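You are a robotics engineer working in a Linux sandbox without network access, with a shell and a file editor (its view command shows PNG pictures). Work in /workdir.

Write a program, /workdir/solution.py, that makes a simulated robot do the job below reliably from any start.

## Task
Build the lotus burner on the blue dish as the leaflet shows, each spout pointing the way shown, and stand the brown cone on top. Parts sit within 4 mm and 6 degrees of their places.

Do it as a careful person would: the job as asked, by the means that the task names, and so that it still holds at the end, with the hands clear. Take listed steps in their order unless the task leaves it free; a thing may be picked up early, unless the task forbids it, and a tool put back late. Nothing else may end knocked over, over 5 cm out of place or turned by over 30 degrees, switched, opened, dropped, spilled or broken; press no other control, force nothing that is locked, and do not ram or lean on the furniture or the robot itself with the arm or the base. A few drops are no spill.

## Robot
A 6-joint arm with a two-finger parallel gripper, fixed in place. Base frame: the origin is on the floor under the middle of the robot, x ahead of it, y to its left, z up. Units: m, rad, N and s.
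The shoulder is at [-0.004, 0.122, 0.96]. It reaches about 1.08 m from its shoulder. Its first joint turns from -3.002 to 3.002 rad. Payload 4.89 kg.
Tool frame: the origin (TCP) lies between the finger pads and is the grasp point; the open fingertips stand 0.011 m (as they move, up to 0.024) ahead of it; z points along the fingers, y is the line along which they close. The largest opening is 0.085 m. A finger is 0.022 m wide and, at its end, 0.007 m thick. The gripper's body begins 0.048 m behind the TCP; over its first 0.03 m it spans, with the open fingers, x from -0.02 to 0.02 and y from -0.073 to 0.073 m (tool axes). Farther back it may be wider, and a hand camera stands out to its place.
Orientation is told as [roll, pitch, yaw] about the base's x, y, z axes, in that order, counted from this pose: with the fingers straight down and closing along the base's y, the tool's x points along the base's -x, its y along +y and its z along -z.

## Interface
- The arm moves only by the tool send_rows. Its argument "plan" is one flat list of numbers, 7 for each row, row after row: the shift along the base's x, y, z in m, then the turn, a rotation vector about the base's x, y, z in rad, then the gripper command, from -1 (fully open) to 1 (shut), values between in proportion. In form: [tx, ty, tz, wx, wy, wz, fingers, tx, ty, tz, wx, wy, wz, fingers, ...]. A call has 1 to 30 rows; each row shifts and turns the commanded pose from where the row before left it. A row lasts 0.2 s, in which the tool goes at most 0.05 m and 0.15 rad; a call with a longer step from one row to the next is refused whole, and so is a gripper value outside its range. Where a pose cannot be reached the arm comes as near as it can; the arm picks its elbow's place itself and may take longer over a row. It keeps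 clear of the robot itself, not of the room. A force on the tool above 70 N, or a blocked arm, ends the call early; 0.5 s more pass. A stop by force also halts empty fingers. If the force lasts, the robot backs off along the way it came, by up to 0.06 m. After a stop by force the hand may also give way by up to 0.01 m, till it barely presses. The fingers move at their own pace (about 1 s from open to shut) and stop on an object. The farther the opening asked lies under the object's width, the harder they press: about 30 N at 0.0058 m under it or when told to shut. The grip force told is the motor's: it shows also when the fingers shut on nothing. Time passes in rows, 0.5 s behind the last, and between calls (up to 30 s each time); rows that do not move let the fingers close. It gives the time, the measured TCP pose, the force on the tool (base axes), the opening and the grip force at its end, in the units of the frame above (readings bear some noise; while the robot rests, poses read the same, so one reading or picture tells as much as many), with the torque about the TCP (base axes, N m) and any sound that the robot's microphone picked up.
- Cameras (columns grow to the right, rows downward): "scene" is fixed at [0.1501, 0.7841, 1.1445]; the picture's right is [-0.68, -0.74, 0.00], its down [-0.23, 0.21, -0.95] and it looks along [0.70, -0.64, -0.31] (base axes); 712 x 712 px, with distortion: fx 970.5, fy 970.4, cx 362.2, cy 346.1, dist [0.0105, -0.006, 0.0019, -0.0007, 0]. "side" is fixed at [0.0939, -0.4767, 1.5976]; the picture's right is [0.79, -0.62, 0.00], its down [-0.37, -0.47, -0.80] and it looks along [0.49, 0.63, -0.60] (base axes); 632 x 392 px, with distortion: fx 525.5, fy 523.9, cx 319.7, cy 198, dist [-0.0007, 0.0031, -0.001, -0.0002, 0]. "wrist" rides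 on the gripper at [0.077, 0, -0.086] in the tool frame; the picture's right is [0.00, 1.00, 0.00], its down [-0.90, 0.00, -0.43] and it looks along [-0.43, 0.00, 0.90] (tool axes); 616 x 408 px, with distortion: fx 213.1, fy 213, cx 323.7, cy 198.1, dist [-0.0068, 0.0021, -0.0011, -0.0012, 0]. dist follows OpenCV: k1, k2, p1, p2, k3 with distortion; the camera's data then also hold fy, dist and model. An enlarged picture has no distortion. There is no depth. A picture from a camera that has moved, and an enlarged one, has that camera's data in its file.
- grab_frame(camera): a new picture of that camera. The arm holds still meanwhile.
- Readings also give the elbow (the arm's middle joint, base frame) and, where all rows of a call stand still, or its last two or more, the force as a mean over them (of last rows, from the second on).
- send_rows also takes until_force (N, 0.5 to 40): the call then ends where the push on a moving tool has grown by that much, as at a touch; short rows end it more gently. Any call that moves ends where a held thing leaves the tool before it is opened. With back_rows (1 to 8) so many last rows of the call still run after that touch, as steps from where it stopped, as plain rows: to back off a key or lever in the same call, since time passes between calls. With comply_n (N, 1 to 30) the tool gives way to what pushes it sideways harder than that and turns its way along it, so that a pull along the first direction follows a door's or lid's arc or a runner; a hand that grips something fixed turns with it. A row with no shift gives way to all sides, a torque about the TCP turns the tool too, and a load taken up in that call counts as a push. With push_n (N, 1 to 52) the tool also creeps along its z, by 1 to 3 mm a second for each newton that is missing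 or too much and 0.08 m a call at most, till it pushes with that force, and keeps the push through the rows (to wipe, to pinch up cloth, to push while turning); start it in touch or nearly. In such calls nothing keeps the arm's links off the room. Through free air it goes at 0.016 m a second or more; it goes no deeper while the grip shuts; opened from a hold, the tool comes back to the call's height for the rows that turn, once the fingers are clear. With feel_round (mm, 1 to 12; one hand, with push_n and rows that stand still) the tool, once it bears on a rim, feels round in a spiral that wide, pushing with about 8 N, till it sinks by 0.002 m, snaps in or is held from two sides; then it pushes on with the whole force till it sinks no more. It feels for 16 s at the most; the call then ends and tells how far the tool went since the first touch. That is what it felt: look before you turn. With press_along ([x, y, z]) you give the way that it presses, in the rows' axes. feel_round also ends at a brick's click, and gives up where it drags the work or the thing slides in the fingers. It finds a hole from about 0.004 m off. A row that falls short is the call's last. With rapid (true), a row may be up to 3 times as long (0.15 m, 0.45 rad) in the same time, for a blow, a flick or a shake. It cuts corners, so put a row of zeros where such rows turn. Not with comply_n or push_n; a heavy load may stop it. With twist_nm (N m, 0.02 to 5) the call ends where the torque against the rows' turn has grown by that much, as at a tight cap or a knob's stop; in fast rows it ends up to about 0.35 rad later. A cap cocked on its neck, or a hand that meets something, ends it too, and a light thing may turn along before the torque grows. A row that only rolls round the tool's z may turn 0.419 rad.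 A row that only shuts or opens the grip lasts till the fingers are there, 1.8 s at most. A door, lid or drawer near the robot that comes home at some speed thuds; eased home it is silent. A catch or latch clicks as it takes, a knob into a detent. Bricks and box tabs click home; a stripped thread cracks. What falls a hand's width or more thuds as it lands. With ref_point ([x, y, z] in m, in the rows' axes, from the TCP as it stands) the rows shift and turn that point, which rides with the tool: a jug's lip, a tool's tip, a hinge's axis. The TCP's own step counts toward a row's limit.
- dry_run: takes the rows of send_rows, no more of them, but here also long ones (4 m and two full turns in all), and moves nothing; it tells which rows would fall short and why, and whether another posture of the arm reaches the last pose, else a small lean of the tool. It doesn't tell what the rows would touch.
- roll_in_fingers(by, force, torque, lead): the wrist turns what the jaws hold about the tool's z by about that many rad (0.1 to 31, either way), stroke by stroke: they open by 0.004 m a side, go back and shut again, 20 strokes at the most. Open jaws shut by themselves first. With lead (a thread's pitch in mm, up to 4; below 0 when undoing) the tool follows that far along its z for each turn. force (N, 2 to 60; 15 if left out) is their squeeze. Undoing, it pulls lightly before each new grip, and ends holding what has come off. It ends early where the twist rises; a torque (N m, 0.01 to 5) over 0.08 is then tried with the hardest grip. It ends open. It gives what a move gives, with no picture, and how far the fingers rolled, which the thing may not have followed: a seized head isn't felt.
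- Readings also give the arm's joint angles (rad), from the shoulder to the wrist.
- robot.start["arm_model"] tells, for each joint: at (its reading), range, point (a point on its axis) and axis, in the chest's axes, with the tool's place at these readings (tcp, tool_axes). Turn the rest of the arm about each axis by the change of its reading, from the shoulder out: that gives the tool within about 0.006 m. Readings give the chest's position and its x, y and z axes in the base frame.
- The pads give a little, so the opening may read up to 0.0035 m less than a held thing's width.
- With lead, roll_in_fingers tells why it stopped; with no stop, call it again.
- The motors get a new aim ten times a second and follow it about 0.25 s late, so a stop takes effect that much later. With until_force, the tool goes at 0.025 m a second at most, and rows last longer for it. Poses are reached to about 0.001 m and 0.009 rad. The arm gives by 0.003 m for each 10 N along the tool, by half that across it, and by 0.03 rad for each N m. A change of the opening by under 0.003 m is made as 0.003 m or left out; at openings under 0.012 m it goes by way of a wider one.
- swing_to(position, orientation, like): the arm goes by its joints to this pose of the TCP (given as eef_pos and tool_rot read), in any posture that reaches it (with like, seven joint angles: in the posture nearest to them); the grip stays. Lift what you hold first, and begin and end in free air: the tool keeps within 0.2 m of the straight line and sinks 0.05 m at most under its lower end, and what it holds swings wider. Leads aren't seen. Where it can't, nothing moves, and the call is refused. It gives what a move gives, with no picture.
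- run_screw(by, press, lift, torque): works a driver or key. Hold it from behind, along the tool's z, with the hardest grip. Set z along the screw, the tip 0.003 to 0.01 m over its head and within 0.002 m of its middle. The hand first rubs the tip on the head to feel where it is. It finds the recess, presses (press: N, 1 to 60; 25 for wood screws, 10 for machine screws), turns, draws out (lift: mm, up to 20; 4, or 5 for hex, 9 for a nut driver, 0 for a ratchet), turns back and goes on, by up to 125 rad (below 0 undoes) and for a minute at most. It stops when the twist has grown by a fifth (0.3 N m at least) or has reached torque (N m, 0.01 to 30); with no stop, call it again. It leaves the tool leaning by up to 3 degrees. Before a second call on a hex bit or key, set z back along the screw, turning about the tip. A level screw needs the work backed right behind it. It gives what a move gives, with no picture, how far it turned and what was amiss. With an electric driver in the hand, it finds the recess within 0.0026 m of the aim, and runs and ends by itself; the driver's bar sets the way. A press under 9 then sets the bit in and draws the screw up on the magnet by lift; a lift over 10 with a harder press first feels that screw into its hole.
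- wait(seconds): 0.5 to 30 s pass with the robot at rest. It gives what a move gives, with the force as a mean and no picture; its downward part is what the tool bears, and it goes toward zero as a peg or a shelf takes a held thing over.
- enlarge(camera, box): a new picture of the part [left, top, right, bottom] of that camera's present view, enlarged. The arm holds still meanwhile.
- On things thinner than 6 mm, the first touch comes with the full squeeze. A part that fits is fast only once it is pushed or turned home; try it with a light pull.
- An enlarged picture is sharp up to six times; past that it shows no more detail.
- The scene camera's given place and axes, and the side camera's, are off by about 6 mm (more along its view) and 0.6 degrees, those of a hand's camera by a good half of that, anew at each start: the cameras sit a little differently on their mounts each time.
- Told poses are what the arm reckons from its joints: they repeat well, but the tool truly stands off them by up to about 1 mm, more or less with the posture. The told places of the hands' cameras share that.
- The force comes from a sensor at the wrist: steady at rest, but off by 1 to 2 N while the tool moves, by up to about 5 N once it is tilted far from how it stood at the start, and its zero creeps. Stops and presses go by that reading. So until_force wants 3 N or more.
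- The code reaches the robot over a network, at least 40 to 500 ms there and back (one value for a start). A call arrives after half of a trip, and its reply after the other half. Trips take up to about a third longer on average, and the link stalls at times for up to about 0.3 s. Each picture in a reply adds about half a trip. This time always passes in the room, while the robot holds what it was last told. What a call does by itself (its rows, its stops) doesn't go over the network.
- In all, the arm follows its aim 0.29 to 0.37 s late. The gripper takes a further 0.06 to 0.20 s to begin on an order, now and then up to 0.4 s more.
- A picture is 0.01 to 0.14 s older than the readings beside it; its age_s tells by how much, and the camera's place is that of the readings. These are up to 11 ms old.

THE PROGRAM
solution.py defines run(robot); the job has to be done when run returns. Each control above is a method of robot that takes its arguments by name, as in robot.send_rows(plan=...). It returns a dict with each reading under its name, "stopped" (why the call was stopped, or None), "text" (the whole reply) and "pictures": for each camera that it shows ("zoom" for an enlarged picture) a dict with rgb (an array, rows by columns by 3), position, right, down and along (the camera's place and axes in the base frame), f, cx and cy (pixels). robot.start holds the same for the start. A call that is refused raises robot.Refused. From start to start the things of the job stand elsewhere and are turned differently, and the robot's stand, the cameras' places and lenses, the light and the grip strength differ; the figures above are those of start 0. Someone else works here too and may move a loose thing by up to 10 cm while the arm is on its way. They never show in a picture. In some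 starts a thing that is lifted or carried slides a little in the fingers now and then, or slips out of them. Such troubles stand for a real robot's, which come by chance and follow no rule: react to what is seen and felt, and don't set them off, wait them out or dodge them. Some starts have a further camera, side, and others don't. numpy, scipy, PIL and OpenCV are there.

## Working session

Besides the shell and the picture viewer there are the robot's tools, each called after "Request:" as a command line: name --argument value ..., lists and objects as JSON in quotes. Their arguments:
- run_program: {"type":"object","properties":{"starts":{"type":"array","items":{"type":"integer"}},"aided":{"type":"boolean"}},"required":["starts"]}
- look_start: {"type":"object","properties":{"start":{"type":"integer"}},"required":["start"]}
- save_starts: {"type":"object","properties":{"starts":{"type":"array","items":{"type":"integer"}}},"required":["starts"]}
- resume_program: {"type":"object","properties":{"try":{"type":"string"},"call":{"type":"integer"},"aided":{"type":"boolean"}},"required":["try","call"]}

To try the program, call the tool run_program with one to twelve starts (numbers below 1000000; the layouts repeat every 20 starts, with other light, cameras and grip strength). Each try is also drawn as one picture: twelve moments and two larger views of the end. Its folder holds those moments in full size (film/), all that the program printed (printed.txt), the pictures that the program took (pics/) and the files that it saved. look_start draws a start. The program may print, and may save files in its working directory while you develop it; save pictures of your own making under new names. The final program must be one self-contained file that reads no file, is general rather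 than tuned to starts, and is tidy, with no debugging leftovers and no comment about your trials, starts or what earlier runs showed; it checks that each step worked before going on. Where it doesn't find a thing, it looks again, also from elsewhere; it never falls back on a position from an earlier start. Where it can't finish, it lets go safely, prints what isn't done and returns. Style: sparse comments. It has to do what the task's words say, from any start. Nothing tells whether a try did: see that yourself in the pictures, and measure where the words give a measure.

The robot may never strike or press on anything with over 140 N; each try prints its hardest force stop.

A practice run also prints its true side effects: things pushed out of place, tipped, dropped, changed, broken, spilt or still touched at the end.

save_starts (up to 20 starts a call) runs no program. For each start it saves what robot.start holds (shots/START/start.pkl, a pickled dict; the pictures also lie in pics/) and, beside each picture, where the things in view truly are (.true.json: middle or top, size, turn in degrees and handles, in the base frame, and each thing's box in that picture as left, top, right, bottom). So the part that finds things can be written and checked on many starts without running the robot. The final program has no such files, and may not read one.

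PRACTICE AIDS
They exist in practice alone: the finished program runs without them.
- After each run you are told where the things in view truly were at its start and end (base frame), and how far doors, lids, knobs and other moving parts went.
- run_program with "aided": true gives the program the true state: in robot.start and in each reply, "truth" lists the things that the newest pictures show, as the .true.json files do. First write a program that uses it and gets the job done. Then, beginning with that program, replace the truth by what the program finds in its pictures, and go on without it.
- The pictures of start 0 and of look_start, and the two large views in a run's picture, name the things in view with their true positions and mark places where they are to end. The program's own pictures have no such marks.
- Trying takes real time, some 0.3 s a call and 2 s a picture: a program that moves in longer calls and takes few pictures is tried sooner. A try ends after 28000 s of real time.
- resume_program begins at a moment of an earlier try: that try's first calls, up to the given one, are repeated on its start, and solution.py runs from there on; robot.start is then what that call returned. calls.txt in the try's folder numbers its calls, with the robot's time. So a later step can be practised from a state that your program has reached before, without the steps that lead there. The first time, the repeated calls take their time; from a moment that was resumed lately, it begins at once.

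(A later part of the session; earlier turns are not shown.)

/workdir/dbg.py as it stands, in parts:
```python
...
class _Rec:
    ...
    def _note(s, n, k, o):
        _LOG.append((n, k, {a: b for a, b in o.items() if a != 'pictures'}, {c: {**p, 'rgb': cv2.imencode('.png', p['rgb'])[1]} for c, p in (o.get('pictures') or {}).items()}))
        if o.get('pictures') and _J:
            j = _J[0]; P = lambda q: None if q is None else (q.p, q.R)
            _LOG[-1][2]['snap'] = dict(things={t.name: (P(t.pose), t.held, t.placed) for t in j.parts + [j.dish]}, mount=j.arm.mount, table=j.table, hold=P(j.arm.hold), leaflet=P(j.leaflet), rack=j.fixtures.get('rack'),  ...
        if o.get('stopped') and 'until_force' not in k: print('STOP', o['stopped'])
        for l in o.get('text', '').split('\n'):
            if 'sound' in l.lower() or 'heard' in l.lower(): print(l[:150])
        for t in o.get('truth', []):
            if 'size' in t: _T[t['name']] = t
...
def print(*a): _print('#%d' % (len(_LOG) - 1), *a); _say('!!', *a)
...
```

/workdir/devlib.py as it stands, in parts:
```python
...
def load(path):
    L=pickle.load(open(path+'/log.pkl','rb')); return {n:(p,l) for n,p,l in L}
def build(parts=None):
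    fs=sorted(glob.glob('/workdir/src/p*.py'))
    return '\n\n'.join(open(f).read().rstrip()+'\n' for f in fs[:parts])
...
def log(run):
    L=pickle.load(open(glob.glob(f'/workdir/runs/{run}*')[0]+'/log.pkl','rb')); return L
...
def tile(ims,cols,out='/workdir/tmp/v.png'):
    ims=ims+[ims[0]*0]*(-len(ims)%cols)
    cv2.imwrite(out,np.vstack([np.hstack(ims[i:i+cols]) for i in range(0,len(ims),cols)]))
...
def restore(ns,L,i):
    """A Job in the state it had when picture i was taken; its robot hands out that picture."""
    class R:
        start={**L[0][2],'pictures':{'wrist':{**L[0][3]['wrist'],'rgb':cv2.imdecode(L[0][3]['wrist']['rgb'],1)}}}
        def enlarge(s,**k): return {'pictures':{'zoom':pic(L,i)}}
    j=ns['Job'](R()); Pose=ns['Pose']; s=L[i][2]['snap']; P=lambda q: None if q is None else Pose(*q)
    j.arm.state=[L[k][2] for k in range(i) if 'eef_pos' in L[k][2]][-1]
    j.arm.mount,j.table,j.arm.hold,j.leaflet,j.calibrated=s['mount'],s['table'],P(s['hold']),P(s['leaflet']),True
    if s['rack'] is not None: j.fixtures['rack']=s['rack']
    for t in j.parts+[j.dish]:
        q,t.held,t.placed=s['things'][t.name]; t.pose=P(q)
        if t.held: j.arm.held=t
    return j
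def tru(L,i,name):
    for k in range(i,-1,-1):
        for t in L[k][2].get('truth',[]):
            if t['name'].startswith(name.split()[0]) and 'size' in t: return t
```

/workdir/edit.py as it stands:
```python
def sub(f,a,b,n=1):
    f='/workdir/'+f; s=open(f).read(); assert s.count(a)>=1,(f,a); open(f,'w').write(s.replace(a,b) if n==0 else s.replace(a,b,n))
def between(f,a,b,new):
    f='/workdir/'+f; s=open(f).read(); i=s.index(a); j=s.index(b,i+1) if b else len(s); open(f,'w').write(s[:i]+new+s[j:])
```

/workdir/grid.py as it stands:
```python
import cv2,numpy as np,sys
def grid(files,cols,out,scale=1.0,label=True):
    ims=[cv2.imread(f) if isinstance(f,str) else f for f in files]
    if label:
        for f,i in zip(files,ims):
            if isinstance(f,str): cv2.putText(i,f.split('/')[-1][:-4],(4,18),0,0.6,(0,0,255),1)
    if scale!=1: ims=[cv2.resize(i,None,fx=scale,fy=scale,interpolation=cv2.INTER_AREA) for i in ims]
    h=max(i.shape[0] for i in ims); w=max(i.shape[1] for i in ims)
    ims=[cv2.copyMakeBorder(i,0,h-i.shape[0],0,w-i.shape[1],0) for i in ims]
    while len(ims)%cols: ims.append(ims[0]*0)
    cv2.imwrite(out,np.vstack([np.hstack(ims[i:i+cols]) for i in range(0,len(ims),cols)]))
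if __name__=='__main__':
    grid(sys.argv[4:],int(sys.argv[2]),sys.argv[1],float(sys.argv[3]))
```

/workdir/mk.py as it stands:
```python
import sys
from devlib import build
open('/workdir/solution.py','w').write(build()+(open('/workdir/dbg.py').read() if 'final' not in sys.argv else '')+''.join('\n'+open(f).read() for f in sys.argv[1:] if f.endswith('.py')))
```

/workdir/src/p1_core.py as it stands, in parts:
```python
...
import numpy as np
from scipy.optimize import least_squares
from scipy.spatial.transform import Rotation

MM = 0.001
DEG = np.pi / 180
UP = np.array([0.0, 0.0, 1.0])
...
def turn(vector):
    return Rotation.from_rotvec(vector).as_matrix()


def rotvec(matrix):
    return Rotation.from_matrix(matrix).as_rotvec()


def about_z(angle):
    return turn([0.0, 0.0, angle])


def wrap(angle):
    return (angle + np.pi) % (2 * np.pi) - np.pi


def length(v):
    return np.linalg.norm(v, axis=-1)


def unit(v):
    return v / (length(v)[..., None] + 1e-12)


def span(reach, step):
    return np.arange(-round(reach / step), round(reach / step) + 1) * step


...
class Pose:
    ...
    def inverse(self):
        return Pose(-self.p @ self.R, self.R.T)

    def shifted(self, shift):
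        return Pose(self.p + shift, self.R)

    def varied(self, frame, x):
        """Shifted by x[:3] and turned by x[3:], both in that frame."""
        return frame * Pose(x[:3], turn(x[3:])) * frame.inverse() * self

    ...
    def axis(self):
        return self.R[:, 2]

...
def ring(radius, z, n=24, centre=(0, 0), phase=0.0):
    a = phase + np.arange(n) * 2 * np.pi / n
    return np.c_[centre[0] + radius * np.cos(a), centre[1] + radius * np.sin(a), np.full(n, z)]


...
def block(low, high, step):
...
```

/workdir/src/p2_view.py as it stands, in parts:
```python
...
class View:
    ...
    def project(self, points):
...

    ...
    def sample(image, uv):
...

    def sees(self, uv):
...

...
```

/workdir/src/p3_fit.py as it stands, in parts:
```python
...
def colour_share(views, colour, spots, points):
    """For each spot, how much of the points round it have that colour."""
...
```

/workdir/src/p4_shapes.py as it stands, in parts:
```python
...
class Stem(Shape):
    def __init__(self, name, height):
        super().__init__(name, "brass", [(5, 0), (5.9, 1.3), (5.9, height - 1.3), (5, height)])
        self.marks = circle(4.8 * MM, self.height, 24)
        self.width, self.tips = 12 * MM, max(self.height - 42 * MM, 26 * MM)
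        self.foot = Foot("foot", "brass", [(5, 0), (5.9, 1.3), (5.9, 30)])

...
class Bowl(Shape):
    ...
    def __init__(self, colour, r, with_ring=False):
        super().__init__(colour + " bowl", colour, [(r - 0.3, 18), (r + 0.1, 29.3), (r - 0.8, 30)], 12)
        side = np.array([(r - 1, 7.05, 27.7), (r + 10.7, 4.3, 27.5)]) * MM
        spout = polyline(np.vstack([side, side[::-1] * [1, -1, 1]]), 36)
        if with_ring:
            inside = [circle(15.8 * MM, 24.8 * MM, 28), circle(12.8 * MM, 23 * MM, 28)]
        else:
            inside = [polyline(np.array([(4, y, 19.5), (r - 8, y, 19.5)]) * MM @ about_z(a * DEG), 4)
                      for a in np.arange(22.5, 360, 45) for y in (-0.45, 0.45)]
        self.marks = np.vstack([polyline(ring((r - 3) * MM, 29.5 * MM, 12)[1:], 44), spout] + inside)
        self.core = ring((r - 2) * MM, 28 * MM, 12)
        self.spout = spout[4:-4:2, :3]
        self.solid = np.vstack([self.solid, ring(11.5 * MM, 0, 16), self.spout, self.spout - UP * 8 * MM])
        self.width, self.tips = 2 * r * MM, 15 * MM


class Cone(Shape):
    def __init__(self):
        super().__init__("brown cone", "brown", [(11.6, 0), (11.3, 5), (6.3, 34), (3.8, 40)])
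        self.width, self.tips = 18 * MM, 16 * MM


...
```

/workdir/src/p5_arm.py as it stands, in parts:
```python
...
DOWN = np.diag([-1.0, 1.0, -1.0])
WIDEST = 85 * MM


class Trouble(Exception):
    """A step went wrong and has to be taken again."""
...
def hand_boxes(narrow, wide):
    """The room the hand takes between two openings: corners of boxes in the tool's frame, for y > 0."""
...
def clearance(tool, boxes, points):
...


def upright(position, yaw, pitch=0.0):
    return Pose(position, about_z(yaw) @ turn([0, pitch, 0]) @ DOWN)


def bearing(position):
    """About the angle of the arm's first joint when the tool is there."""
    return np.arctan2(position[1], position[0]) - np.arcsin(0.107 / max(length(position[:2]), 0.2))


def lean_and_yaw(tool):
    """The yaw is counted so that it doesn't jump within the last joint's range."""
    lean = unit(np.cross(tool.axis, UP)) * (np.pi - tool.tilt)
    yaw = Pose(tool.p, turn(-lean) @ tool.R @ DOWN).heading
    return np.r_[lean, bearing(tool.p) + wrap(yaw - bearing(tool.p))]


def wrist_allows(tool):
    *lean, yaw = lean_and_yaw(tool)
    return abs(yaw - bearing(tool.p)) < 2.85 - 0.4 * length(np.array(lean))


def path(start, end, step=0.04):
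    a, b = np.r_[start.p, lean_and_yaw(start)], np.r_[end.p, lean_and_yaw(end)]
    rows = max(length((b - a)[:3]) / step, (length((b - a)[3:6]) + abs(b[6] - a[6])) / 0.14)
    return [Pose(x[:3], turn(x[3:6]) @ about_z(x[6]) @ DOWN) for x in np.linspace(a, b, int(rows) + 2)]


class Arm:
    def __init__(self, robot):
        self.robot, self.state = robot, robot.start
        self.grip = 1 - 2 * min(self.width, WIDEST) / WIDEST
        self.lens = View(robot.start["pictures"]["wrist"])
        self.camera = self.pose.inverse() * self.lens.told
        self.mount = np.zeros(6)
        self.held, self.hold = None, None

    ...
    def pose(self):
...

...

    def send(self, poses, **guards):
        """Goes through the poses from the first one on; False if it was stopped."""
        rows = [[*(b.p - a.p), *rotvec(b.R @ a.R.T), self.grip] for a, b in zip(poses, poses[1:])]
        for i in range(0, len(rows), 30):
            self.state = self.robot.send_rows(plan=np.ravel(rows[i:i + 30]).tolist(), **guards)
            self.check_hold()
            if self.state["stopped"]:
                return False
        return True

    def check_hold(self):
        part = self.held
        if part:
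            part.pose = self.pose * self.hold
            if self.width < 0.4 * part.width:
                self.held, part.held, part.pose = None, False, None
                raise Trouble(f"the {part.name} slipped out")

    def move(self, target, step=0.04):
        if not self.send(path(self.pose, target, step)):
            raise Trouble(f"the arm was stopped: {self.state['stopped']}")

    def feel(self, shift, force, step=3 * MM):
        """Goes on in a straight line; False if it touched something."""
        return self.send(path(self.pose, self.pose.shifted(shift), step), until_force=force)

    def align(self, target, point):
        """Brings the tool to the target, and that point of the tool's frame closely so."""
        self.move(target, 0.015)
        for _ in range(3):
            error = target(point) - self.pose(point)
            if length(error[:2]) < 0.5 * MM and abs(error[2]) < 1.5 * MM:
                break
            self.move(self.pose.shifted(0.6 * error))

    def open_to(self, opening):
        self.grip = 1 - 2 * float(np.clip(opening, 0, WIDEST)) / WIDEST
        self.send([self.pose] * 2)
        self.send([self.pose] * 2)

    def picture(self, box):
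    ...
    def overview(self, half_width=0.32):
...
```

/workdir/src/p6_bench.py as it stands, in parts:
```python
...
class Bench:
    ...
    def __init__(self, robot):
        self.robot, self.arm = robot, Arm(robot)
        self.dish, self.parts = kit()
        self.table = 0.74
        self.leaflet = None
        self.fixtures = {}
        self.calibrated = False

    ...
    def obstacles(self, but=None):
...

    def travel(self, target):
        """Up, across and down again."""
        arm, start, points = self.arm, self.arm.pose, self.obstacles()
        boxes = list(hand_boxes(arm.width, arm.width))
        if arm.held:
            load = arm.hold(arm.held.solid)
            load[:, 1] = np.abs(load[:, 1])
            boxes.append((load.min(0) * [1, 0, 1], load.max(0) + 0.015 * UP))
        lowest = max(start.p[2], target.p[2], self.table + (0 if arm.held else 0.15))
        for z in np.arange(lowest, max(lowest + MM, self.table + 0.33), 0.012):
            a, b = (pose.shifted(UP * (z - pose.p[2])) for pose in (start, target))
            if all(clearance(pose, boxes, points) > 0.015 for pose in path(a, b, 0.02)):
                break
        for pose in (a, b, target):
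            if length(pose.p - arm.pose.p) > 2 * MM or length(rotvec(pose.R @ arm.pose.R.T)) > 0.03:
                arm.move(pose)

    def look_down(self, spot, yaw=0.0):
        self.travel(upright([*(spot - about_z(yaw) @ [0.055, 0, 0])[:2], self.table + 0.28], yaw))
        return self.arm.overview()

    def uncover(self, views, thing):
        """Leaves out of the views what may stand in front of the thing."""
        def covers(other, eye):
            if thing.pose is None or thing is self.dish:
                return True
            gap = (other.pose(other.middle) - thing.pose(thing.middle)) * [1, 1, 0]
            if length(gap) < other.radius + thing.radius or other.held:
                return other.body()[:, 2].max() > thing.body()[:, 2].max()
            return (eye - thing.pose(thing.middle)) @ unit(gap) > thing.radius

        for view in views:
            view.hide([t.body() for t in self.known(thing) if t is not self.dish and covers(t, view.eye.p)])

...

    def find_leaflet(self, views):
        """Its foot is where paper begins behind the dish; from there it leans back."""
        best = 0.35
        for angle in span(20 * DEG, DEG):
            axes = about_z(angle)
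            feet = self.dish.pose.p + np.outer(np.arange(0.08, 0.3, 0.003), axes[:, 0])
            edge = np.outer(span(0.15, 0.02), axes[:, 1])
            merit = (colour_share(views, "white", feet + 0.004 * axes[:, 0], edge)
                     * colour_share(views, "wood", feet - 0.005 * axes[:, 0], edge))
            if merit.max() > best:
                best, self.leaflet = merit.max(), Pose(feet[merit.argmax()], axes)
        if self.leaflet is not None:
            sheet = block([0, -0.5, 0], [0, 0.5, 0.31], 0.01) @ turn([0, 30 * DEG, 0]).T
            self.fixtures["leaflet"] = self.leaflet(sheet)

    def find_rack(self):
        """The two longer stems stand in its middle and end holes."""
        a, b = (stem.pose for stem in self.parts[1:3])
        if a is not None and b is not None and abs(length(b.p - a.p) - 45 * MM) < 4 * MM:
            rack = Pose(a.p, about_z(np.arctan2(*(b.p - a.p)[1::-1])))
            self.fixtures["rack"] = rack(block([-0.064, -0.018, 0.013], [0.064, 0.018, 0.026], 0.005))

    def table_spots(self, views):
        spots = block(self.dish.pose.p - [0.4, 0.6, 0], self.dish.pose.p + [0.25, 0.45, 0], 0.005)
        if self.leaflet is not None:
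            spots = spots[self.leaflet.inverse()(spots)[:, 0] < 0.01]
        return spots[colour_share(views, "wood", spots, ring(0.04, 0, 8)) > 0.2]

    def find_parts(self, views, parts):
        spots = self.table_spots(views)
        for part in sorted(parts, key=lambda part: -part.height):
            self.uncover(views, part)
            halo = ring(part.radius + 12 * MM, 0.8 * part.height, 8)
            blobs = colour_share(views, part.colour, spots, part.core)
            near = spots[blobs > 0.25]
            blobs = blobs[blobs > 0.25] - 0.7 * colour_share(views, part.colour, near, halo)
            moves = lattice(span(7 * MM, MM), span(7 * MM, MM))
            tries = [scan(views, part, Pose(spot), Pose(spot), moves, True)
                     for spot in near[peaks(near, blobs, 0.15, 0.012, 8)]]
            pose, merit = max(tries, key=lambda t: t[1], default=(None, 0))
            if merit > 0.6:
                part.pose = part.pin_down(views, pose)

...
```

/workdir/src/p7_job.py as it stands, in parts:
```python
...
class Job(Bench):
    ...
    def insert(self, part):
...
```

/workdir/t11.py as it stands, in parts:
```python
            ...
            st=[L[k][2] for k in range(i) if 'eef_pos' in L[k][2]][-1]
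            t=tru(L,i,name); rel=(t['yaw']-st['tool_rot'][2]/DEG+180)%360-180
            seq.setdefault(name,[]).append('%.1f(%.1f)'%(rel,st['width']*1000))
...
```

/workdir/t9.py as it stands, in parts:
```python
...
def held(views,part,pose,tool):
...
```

View /workdir/tmp/v.png

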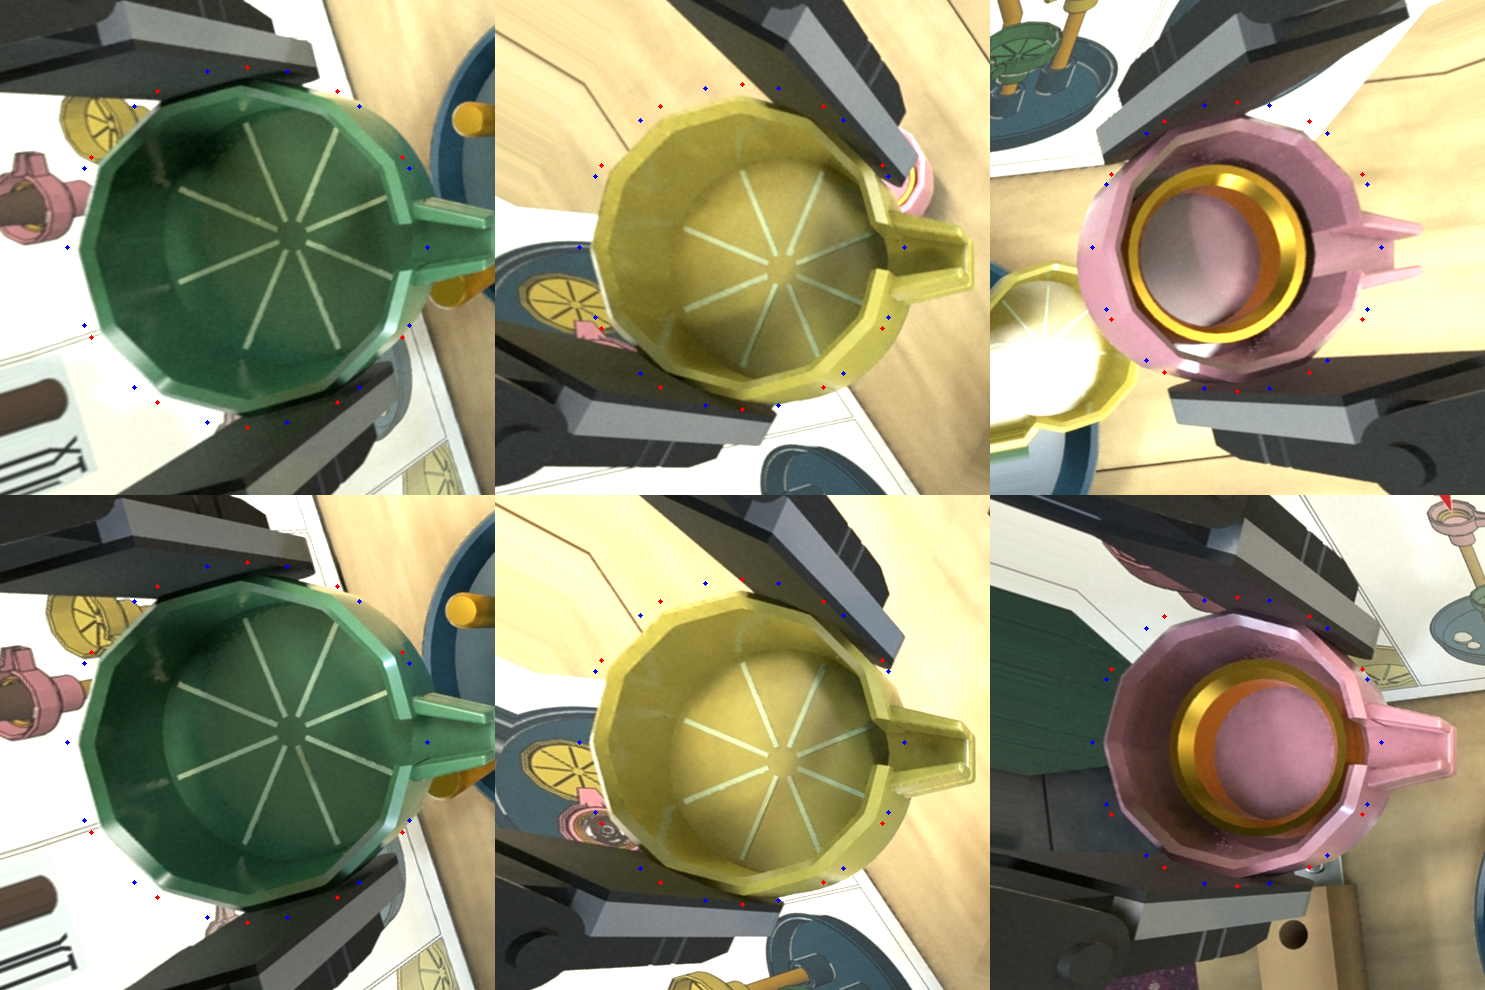

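```bash
cd /workdir && python3 - <<'EOF'
import json,glob,numpy as np
np.set_printoptions(suppress=True,precision=0)
names=set()
for s in range(20):
  T={}
  for f in sorted(glob.glob(f'/workdir/shots/{s}/pics/*.true.json')):
    for t in json.load(open(f))['things']: T[t['name']]=t
  names|=set(T)
  if s==0: print(T.get('blue pond dish'))
print(names)
EOF
python3 - <<'EOF'
import sys; sys.path.insert(0,'/workdir')
from devlib import *
exec(build())
ims=[]
for r in ('008_start114','008_start117','008_start119','008_start113'):
    L=log(r); idx=[i for i,l in enumerate(L) if 'snap' in l[2] and 'look_down' in l[2]['snap']['by']][:5]
    last=[i for i,l in enumerate(L) if 'snap' in l[2]][15]; j=restore(globals(),L,last)
    print(tru(L,len(L)-1,'burner'))
    g=np.dstack(np.meshgrid(np.arange(0.45,-0.6,-0.0015),np.arange(0.3,-0.4,-0.0015)))[...,::-1]; P=np.dstack([g+j.dish.pose.p[:2],np.full(g.shape[:2],j.table)])
    acc=np.zeros(P.shape); best=np.full(P.shape[:2],9.)
    for i in idx:
        k=restore(globals(),L,i); k.arm.mount=j.arm.mount; v=k.arm.picture([0]*4); uv=v.project(P); d=np.where(v.sees(uv),length(P-v.eye.p),9)
        m=d<best; acc[m]=v.sample(v.rgb,uv)[m]; best=np.minimum(best,d)
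    ims.append(np.clip(acc[:,:,::-1]*1.2,0,255).astype(np.uint8))
tile(ims,2)
EOF
```

```text
{'name': 'blue pond dish', 'centre': [0.726, 0.256, 0.754], 'size': [0.17, 0.17, 0.029], 'yaw': -89.0, 'tilt': 0, 'foot_top_z': [0.74, 0.769], 'box': [238, 256, 319, 319]}
{'sampler box lid flap', 'brown smoke-fall cone', 'pink leaf bowl', 'long brass stem', 'blue pond dish', 'short brass stem', 'sampler box left back ear', 'sampler box left side', 'sampler box back wall', 'sampler box lid', 'medium brass stem', 'sampler box right lid wing', 'green leaf bowl', 'yellow leaf bowl', 'burner leaflet', 'sampler box left lid wing'}
{'name': 'burner leaflet', 'centre': [0.852, 0.289, 0.873], 'size': [0.42, 0.193, 0.265], 'yaw': -85.0, 'tilt': 0, 'foot_top_z': [0.74, 1.005]}
{'name': 'burner leaflet', 'centre': [0.922, 0.116, 0.873], 'size': [0.42, 0.193, 0.265], 'yaw': -93.0, 'tilt': 0, 'foot_top_z': [0.74, 1.005]}
{'name': 'burner leaflet', 'centre': [1.008, 0.263, 0.873], 'size': [0.42, 0.193, 0.265], 'yaw': -90.0, 'tilt': 0, 'foot_top_z': [0.74, 1.005]}
{'name': 'burner leaflet', 'centre': [0.966, 0.082, 0.873], 'size': [0.42, 0.193, 0.265], 'yaw': -92.0, 'tilt': 0, 'foot_top_z': [0.74, 1.005]}
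```

View /workdir/tmp/v.png

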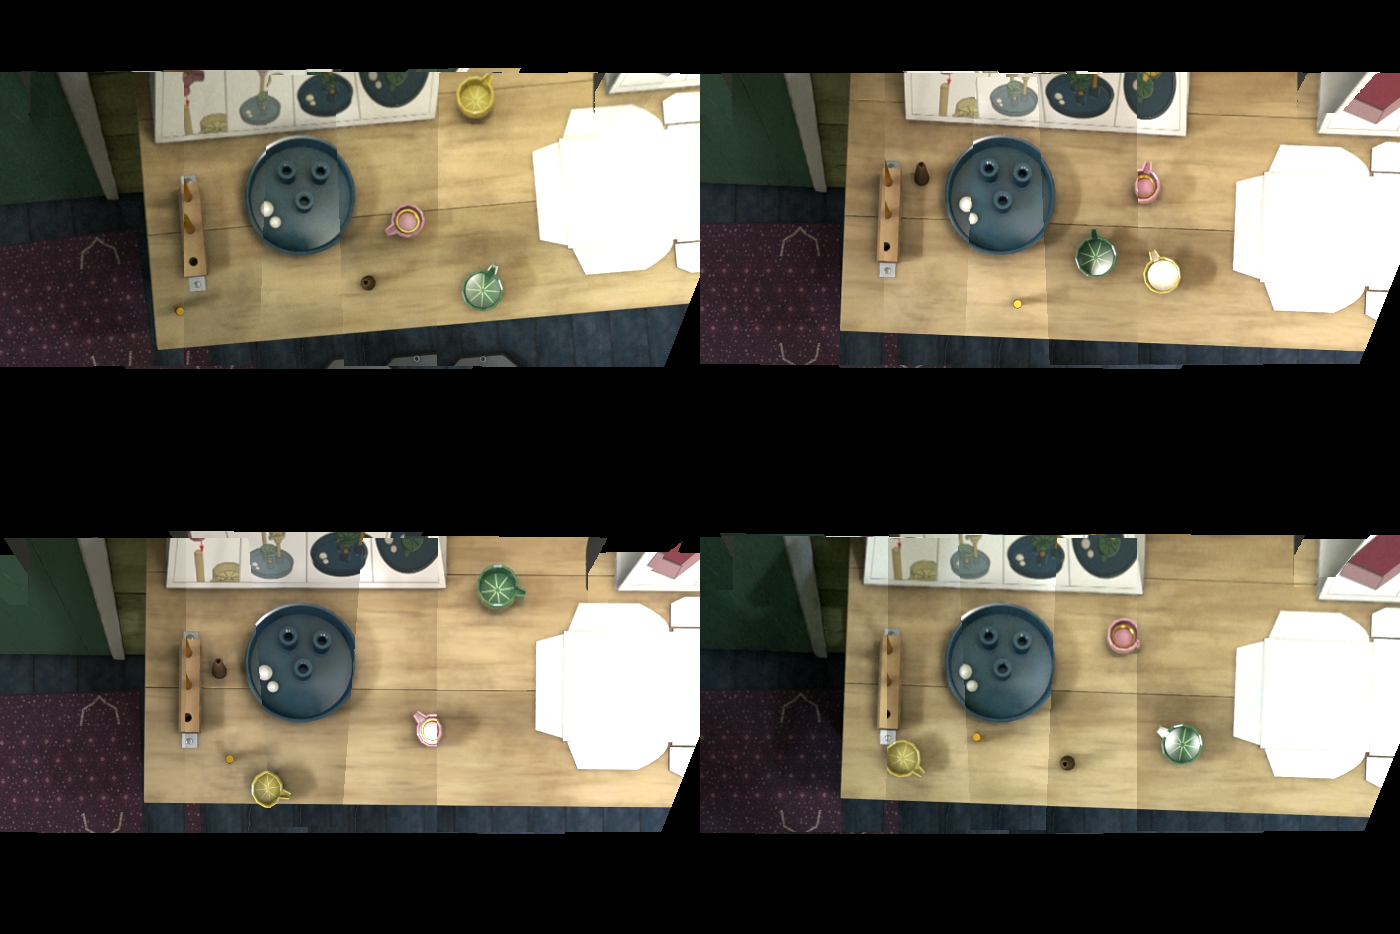

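```bash
cd /workdir && cat > x1.py <<'EOF'
def run(robot):
    arm = Arm(robot)
    def rows(poses): return np.ravel([[*(b.p - a.p), *rotvec(b.R @ a.R.T), arm.grip] for a, b in zip(poses, poses[1:])]).tolist()
    def dry(t):
        r = robot.dry_run(plan=rows(path(arm.pose, t, 0.1)))
        return r
    r = dry(upright([0.7, 0.0, 0.9], 0)); _print({k: v for k, v in r.items() if k != 'pictures'})
    r = dry(upright([1.1, 0.0, 0.9], 0)); _print({k: v for k, v in r.items() if k != 'pictures'})
    for x, y in ((0.55, 0.0), (0.7, 0.1), (0.8, 0.4), (0.9, -0.05)):
        out = []
        for yaw in (-2.4, -1.57, -0.8, 0, 0.8, 1.57, 2.4):
            out.append(''.join('.' if 'short' in dry(upright([x, y, 0.76], yaw, p))['text'].replace('none fall', '') and 'All' not in dry(upright([x, y, 0.76], yaw, p))['text'] else 'o' for p in (-0.87, 0.87)))
        _print(x, y, out)
    arm.move(upright([0.7, -0.1, 1.1], 0))
    ok = arm.send(path(arm.pose, upright([1.15, -0.1, 1.1], 0))); _print(ok, arm.state['text'])
    arm.send(path(arm.pose, arm.pose.shifted([-0.1, 0, 0]))); _print(arm.state['eef_pos'], arm.state['tool_rot'], arm.state['stopped'])
    _print(robot.start['arm_model'])
EOF
python3 mk.py x1.py; grep -n "moved" -B4 -A3 runs/008_start120/detail.txt | cut -c1-160
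```

```text
33-#138   sight long stem True 0.91 0.88 [ 0.15 -0.12] 0.0 vs truth [ 0.7 -0.7  0.3] 
34-#138 PLACED long stem [0.98 0.  ] t 171.8
35-#140 grasp green bowl yaw -119 room 17.1
36-#145   sight green bowl False 0.43 0.2 [13.47  4.62] -34.9 vs truth [-60.4   5.7   0.3] -0.6
37:#145 !! things have moved near the green bowl
38-#159 survey [('gre', [689.0, 80.0]), ('yel', [770.0, 44.0]), ('pin', [578.0, 293.0]), ('bro', [809.0, 446.0])] ['leaflet', 'rack']
39-#161 grasp green bowl yaw -122 room 15.3
40-#165   sight green bowl True 0.94 0.83 [1.01 0.3 ] 3.9 vs truth [ 0.2 -0.1  0.3] -0.4
```

Request:
run_program --starts '[113]'

```text
start 113: the program ran to its end; ended at 36 s after 72 calls; force stops 0; side effects: none; picture: runs/009_start113/film.png
truly, at the start (base frame, m): short brass stem middle [0.649, 0.12, 0.763], turned -154.0 degrees; green leaf bowl middle [0.642, -0.179, 0.755], turned 57.0 degrees; medium brass stem middle [0.727, 0.256, 0.781], turned 88.0 degrees; yellow leaf bowl middle [0.616, 0.23, 0.755], turned -128.0 degrees; long brass stem middle [0.772, 0.254, 0.799], turned 88.0 degrees; pink leaf bowl middle [0.789, -0.097, 0.755], turned -113.0 degrees; brown smoke-fall cone middle [0.612, -0.011, 0.761], turned 62.0 degrees
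truly, at the end (base frame, m): short brass stem middle [0.649, 0.12, 0.763], turned -154.0 degrees; green leaf bowl middle [0.642, -0.179, 0.755], turned 57.0 degrees; medium brass stem middle [0.727, 0.256, 0.781], turned 88.0 degrees; yellow leaf bowl middle [0.616, 0.23, 0.755], turned -128.0 degrees; long brass stem middle [0.772, 0.254, 0.799], turned 88.0 degrees; pink leaf bowl middle [0.789, -0.097, 0.755], turned -113.0 degrees; brown smoke-fall cone middle [0.612, -0.011, 0.761], turned 62.0 degrees; burner leaflet middle [0.966, 0.082, 0.873], turned -92.0 degrees; blue pond dish middle [0.756, 0.09, 0.754], turned -92.0 degrees; sampler box lid flap middle [0.717, -0.282, 0.741], turned to 0.0 degrees (shut 90.0, open 0.0)
truly, parts that move: sampler box lid flap turns from 90 (shut) to 0 (open) degrees: 0 at the start, 0 to 0 on the way, 0 at the end
{'stopped': None, 'text': 'every row is in reach', 'every row is in reach': ''}
{'stopped': None, 'text': 'would fall short: row 7, 8 (row 7: joint 3 at its end (1 is at the shoulder); short by 0.069 m and 0.0 rad; no clear posture reaches the last pose from here)', 'would fall short': 'row 7, 8 (row 7: joint 3 at its end (1 is at the shoulder); short by 0.069 m and 0.0 rad; no clear posture reaches the last pose from here)'}
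0.55 0.0 ['oo', 'oo', 'oo', 'oo', 'oo', 'oo', 'oo']
0.7 0.1 ['oo', 'oo', 'oo', 'oo', 'oo', 'oo', 'oo']
0.8 0.4 ['.o', '.o', 'oo', 'o.', 'o.', 'o.', '.o']
0.9 -0.05 ['.o', 'oo', 'o.', 'o.', 'o.', 'oo', '.o']
True time_s: 33.9
eef_pos: [0.8884, -0.0993, 1.0998]
tool_rot: [-0.002, -0.003, 0.0]
contact_force: [-0.4, 0.1, -0.1]
torque: [0.0, -0.06, -0.01]
width: 0.0851
gripper_force: 0.1
joint angles: [-0.281, 1.07, 0.0, 0.033, 1.107, 1.573, -0.281]
elbow: [0.42, -0.096, 1.1639]
out of reach, approached as far as the arm can: row 6 (row 6: joint 3 at its end (1 is at the shoulder); short by 0.036 m and 0.0 rad)
joints allow a turn about the tool's z of: [3.316, -2.618]
chest position: [0.0002, 0.0002, 0.9599]
chest axes: [[1.0, 0.0, 0.0], [0.0, 1.0, 0.0], [0.0, 0.0, 1.0]]
[0.788, -0.0995, 1.0994] [-0.002, -0.005, 0.0] None
{'at': [0.45658, 0.0459, 0.0, 1.81916, 1.86471, 1.56992, 0.45571], 'range': [[-2.96706, 2.96706], [-1.65806, 1.95477], [0.0, 0.0], [0.03491, 2.86234], [-1.15192, 4.76475], [-2.96706, 2.96706], [-3.05433, 3.05433]], 'point': [[0.06, 0.0, 0.0], [-0.0008, 0.1239, 0.0], [-0.0008, 0.1239, 0.0], [0.0744, 0.0149, 0.4246], [0.4112, 0.1803, 0.3108], [0.3552, 0.2943, 0.3108], [0.4448, 0.3384, 0.2108]], 'axis': [[0.0, 0.0, 1.0], [-0.4409, 0.8975, 0.0], [0.0, 0.0, 0.0], [-0.4409, 0.8975, 0.0], [0.4409, -0.8975, 0.0], [-0.8975, -0.4409, 0.0004], [-0.0008, 0.0007, -1.0]], 'slides': [False, False, False, False, False, False, False], 'tcp': [0.4447, 0.3385, 0.0687], 'tool_axes': [[-1.0, -0.0008, 0.0008], [-0.0008, 1.0, 0.0007], [-0.0008, 0.0007, -1.0]]}
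```

```bash
cd /workdir
python3 - <<'EOF'
from edit import *
between('src/p5_arm.py','def bearing','def path','''def bearing(position):
    """About the angle of the arm's first joint when the tool is there."""
    x, y, _ = position - SHOULDER
    return np.arctan2(y, x) - np.arcsin(WRIST_ASIDE / max(np.hypot(x, y), 0.2))


def lean_and_yaw(tool):
    """The yaw is counted so that it doesn't jump within the last joint's range."""
    lean = unit(np.cross(tool.axis, UP)) * (np.pi - tool.tilt)
    yaw = Pose(tool.p, turn(-lean) @ tool.R @ DOWN).heading
    return np.r_[lean, bearing(tool.p) + wrap(yaw - bearing(tool.p))]


def in_reach(tool):
    wrist = tool([0, 0, -0.242])
    x, _, z = (wrist - SHOULDER) @ about_z(bearing(wrist))
    lean = np.arctan2(tool.axis @ about_z(bearing(wrist))[:, 0], -tool.axis[2])
    return np.hypot(x - 0.1 * np.cos(lean), z - 0.1 * np.sin(lean)) < 0.808


def wrist_allows(tool):
    *lean, yaw = lean_and_yaw(tool)
    return abs(yaw - bearing(tool.p)) < 2.85 - 0.5 * length(np.array(lean))


''')
sub('src/p5_arm.py','WIDEST = 85 * MM\n','WIDEST = 85 * MM\nSHOULDER = np.array([0.06, 0.0, 0.96])\nWRIST_ASIDE = 0.107\n')
sub('src/p5_arm.py','''def upright(''','''def lowest_point(tool, boxes):
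    corners = np.array([np.where(sides, high, low) for low, high in boxes for sides in np.ndindex(2, 2, 2)])
    return tool(np.vstack([corners, corners * [1, -1, 1]]))[:, 2].min()


def upright(''')
between('src/p5_arm.py','    def send','    def open_to','''    def send(self, poses, **guards):
        """Goes through the poses from the first one on; False if it was stopped."""
        rows = [[*(b.p - a.p), *rotvec(b.R @ a.R.T), self.grip] for a, b in zip(poses, poses[1:])]
        for i in range(0, len(rows), 30):
            reply = self.robot.send_rows(plan=np.ravel(rows[i:i + 30]).tolist(), **guards)
            self.state = self.robot.wait(seconds=0.5) if reply["stopped"] else reply
            self.check_hold()
            if reply["stopped"]:
                return False
            if "out of reach" in reply["text"] and length(self.pose.p - poses[:i + 31][-1].p) > 3 * MM:
                raise Trouble("the arm fell short")
        return True

    def check_hold(self):
        part = self.held
        if part:
            part.pose = self.pose * self.hold
            if self.width < part.slimmest:
                self.held, part.held, part.pose = None, False, None
                raise Trouble(f"the {part.name} slipped out")

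    def follow(self, poses):
        if not self.send(poses):
            raise Trouble("the arm was stopped on its way")

    def move(self, target, step=0.04):
        self.follow(path(self.pose, target, step))

    def feel(self, shift, force=4, step=3 * MM):
        """Goes on in a straight line; False if it touched something."""
        return self.send(path(self.pose, self.pose.shifted(shift), step), until_force=force)

    def align(self, target, point=np.zeros(3)):
        """Brings the tool to the target, and that point of the tool's frame closely so."""
        self.move(target, 0.015)
        for _ in range(3):
            error = target(point) - self.pose(point)
            if length(error[:2]) < 0.5 * MM and abs(error[2]) < 1.5 * MM:
                break
            self.move(self.pose.shifted(0.6 * error))

''')
between('src/p6_bench.py','    def travel','    def uncover','''    def travel(self, target):
        """Goes there over what is in the way. A load is carried no higher than it has to be."""
        arm, start, points = self.arm, self.arm.pose, self.obstacles()
        boxes, way = list(hand_boxes(arm.width, arm.width)), path(start, target, 0.015 if arm.held else 0.03)
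        if arm.held:
            load = arm.hold(arm.held.solid)
            load[:, 1] = np.abs(load[:, 1])
            boxes.append((load.min(0) * [1, 0, 1], load.max(0) + 0.01 * UP))
        heights = []
        for pose in way:
            z = self.table + 0.045 + pose.p[2] - lowest_point(pose, boxes)
            z = z if arm.held else max(z, start.p[2], target.p[2], self.table + 0.15)
            while z < self.table + 0.33 and clearance(pose.at_height(z), boxes, points) < 0.015:
                z += 0.008
            heights.append(z)
        heights = maximum_filter1d(heights, 3)
        heights[[0, -1]] = np.maximum(heights[[0, -1]], [start.p[2], target.p[2]])
        heights = np.minimum(np.maximum.accumulate(heights), np.maximum.accumulate(heights[::-1])[::-1])
        corners = [start]
        for pose, z in zip(way, heights):
            corners += [pose.at_height(max(z, corners[-1].p[2])), pose.at_height(z)] if z <= corners[-1].p[2] \\
                else [corners[-1].at_height(z), pose.at_height(z)]
        arm.follow(through(corners + [target], 0.02 if arm.held else 0.04))

    def look_down(self, spot, yaw=0.0):
        tool = upright([*(spot - about_z(yaw) @ [0.055, 0, 0])[:2], self.table + 0.28], yaw)
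        while not in_reach(tool.shifted(0.03 * UP)):
            tool = tool.shifted(-0.01 * unit(tool.p * [1, 1, 0]))
        self.travel(tool)
        return self.arm.overview()

''')
sub('src/p5_arm.py','''class Arm:''','''def through(corners, step):
    poses = corners[:1]
    for corner in corners[1:]:
        if length(corner.p - poses[-1].p) > MM or length(rotvec(corner.R @ poses[-1].R.T)) > 0.01:
            poses += path(poses[-1], corner, step)[1:]
    return poses


class Arm:''')
sub('src/p1_core.py','''    def varied''','''    def at_height(self, z):
        return Pose([*self.p[:2], z], self.R)

    def varied''')
sub('src/p1_core.py','from scipy.optimize','from scipy.ndimage import maximum_filter1d, minimum_filter1d\nfrom scipy.optimize')
between('src/p6_bench.py','    def find_leaflet','    def find_rack','''    def find_leaflet(self, views):
        """Its foot is where paper begins behind the dish; from there it leans back, like any paper in line with it."""
        best, leaflet = 0.35, None
        for angle in span(20 * DEG, DEG):
            axes = about_z(angle)
            feet = self.dish.pose.p + np.outer(np.arange(0.08, 0.3, 0.003), axes[:, 0])
            edge = np.outer(span(0.15, 0.02), axes[:, 1])
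            merit = (colour_share(views, "white", feet + 0.004 * axes[:, 0], edge)
                     * colour_share(views, "wood", feet - 0.005 * axes[:, 0], edge))
            if merit.max() > best:
                best, leaflet = merit.max(), Pose(feet[merit.argmax()], axes)
        if leaflet is not None:
            line = np.outer(span(0.7, 0.005), [0, 1, 0])
            paper = np.max([colour_share(views, "white", leaflet(line + [x, 0, 0]), ring(2 * MM, 0, 4))
                            for x in (0.004, 0.03, 0.06)], 0) > 0.4
            line = line[minimum_filter1d(maximum_filter1d(maximum_filter1d(minimum_filter1d(paper, 13), 15), 17), 17)]
            slope = np.outer(np.arange(0, 0.31, 0.01), [np.sin(30 * DEG), 0, np.cos(30 * DEG)])
            self.fixtures["leaflet"] = leaflet((line[:, None] + slope).reshape(-1, 3))

''')
between('src/p6_bench.py','    def table_spots','    def find_parts','''    def table_spots(self, views):
        """Spots all over the table in these views, but for those under the leaflet."""
        spots = block(self.dish.pose.p - [0.4, 0.65, 0], self.dish.pose.p + [0.35, 0.45, 0], 0.005)
        spots = spots[colour_share(views, "wood", spots, ring(0.04, 0, 8)) > 0.2]
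        paper = self.fixtures.get("leaflet", np.zeros((0, 3)))
        return spots[KDTree(paper[:, :2]).query(spots[:, :2])[0] > 0.005]

''')
sub('src/p1_core.py','from scipy.spatial.transform','from scipy.spatial import KDTree\nfrom scipy.spatial.transform')
sub('src/p6_bench.py','        self.leaflet = None\n','')
sub('dbg.py',"leaflet=P(j.leaflet), rack=j.fixtures.get('rack'),","fixtures=dict(j.fixtures),")
sub('devlib.py',"j.arm.hold,j.leaflet,j.calibrated=s['mount'],s['table'],P(s['hold']),P(s['leaflet']),True","j.arm.hold,j.calibrated=s['mount'],s['table'],P(s['hold']),True")
sub('devlib.py',"    if s['rack'] is not None: j.fixtures['rack']=s['rack']","    j.fixtures=dict(s.get('fixtures',{}))")
sub('src/p4_shapes.py','''        self.width, self.tips = 12 * MM, max(self.height - 42 * MM, 26 * MM)''','''        self.width, self.slimmest, self.tips = 12 * MM, 7 * MM, max(self.height - 50 * MM, 25 * MM)''')
sub('src/p4_shapes.py','''self.width, self.tips = 2 * r * MM, 15 * MM''','''self.width, self.slimmest, self.tips = (2 * r - 1) * MM, (2 * r - 8) * MM, 7 * MM''')
sub('src/p4_shapes.py','''self.width, self.tips = 18 * MM, 16 * MM''','''self.width, self.slimmest, self.tips = 18 * MM, 6 * MM, 15 * MM''')
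EOF
cat > t13.py <<'EOF'
from devlib import *
exec(build(6)+'\nclass Job(Bench): pass')
for r in sorted(glob.glob('runs/008*')):
    L=log(r[5:]); idx=[i for i,l in enumerate(L) if 'snap' in l[2]][:10]; last=[i for i,l in enumerate(L) if 'snap' in l[2]][15]
    j=restore(globals(),L,last); views=[]
    for i in idx:
        if 'zoom' in L[i][3]:
            k=restore(globals(),L,i); k.arm.mount=j.arm.mount; views.append(k.arm.picture([0]*4))
    j.find_leaflet(views); t=tru(L,len(L)-1,'burner'); F=Pose(t['centre'],about_z((t['yaw']+90)*DEG)); q=F.inverse()(j.fixtures['leaflet'][::31])
    cut=np.r_[0,np.where(np.diff(q[:,1])>0.008)[0]+1,len(q)]
    print(r,[np.round(q[[a,b-1],1]*1000).tolist() for a,b in zip(cut,cut[1:])],q[[0,-1],0]*1000)
EOF
python3 t13.py
```

```text
runs/008_start113 [[-699.0, -469.0], [-219.0, 231.0]] [-94.95 -94.95]
runs/008_start114 [[-700.0, -470.0], [-220.0, 230.0]] [-91.42 -91.42]
runs/008_start115 [[-700.0, -470.0], [-220.0, 230.0]] [-94.78 -94.78]
runs/008_start116 [[-675.0, -445.0], [-225.0, 220.0]] [-95.04 -95.04]
runs/008_start117 [[-637.0, -402.0], [-237.0, 228.0]] [-92.78 -92.78]
runs/008_start118 [[-699.0, -469.0], [-224.0, 226.0]] [-79.21 -95.36]
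runs/008_start119 [[-690.0, -460.0], [-220.0, 225.0]] [-93.14 -93.14]
runs/008_start120 [[-701.0, -471.0], [-221.0, 224.0]] [-94.36 -94.36]
```

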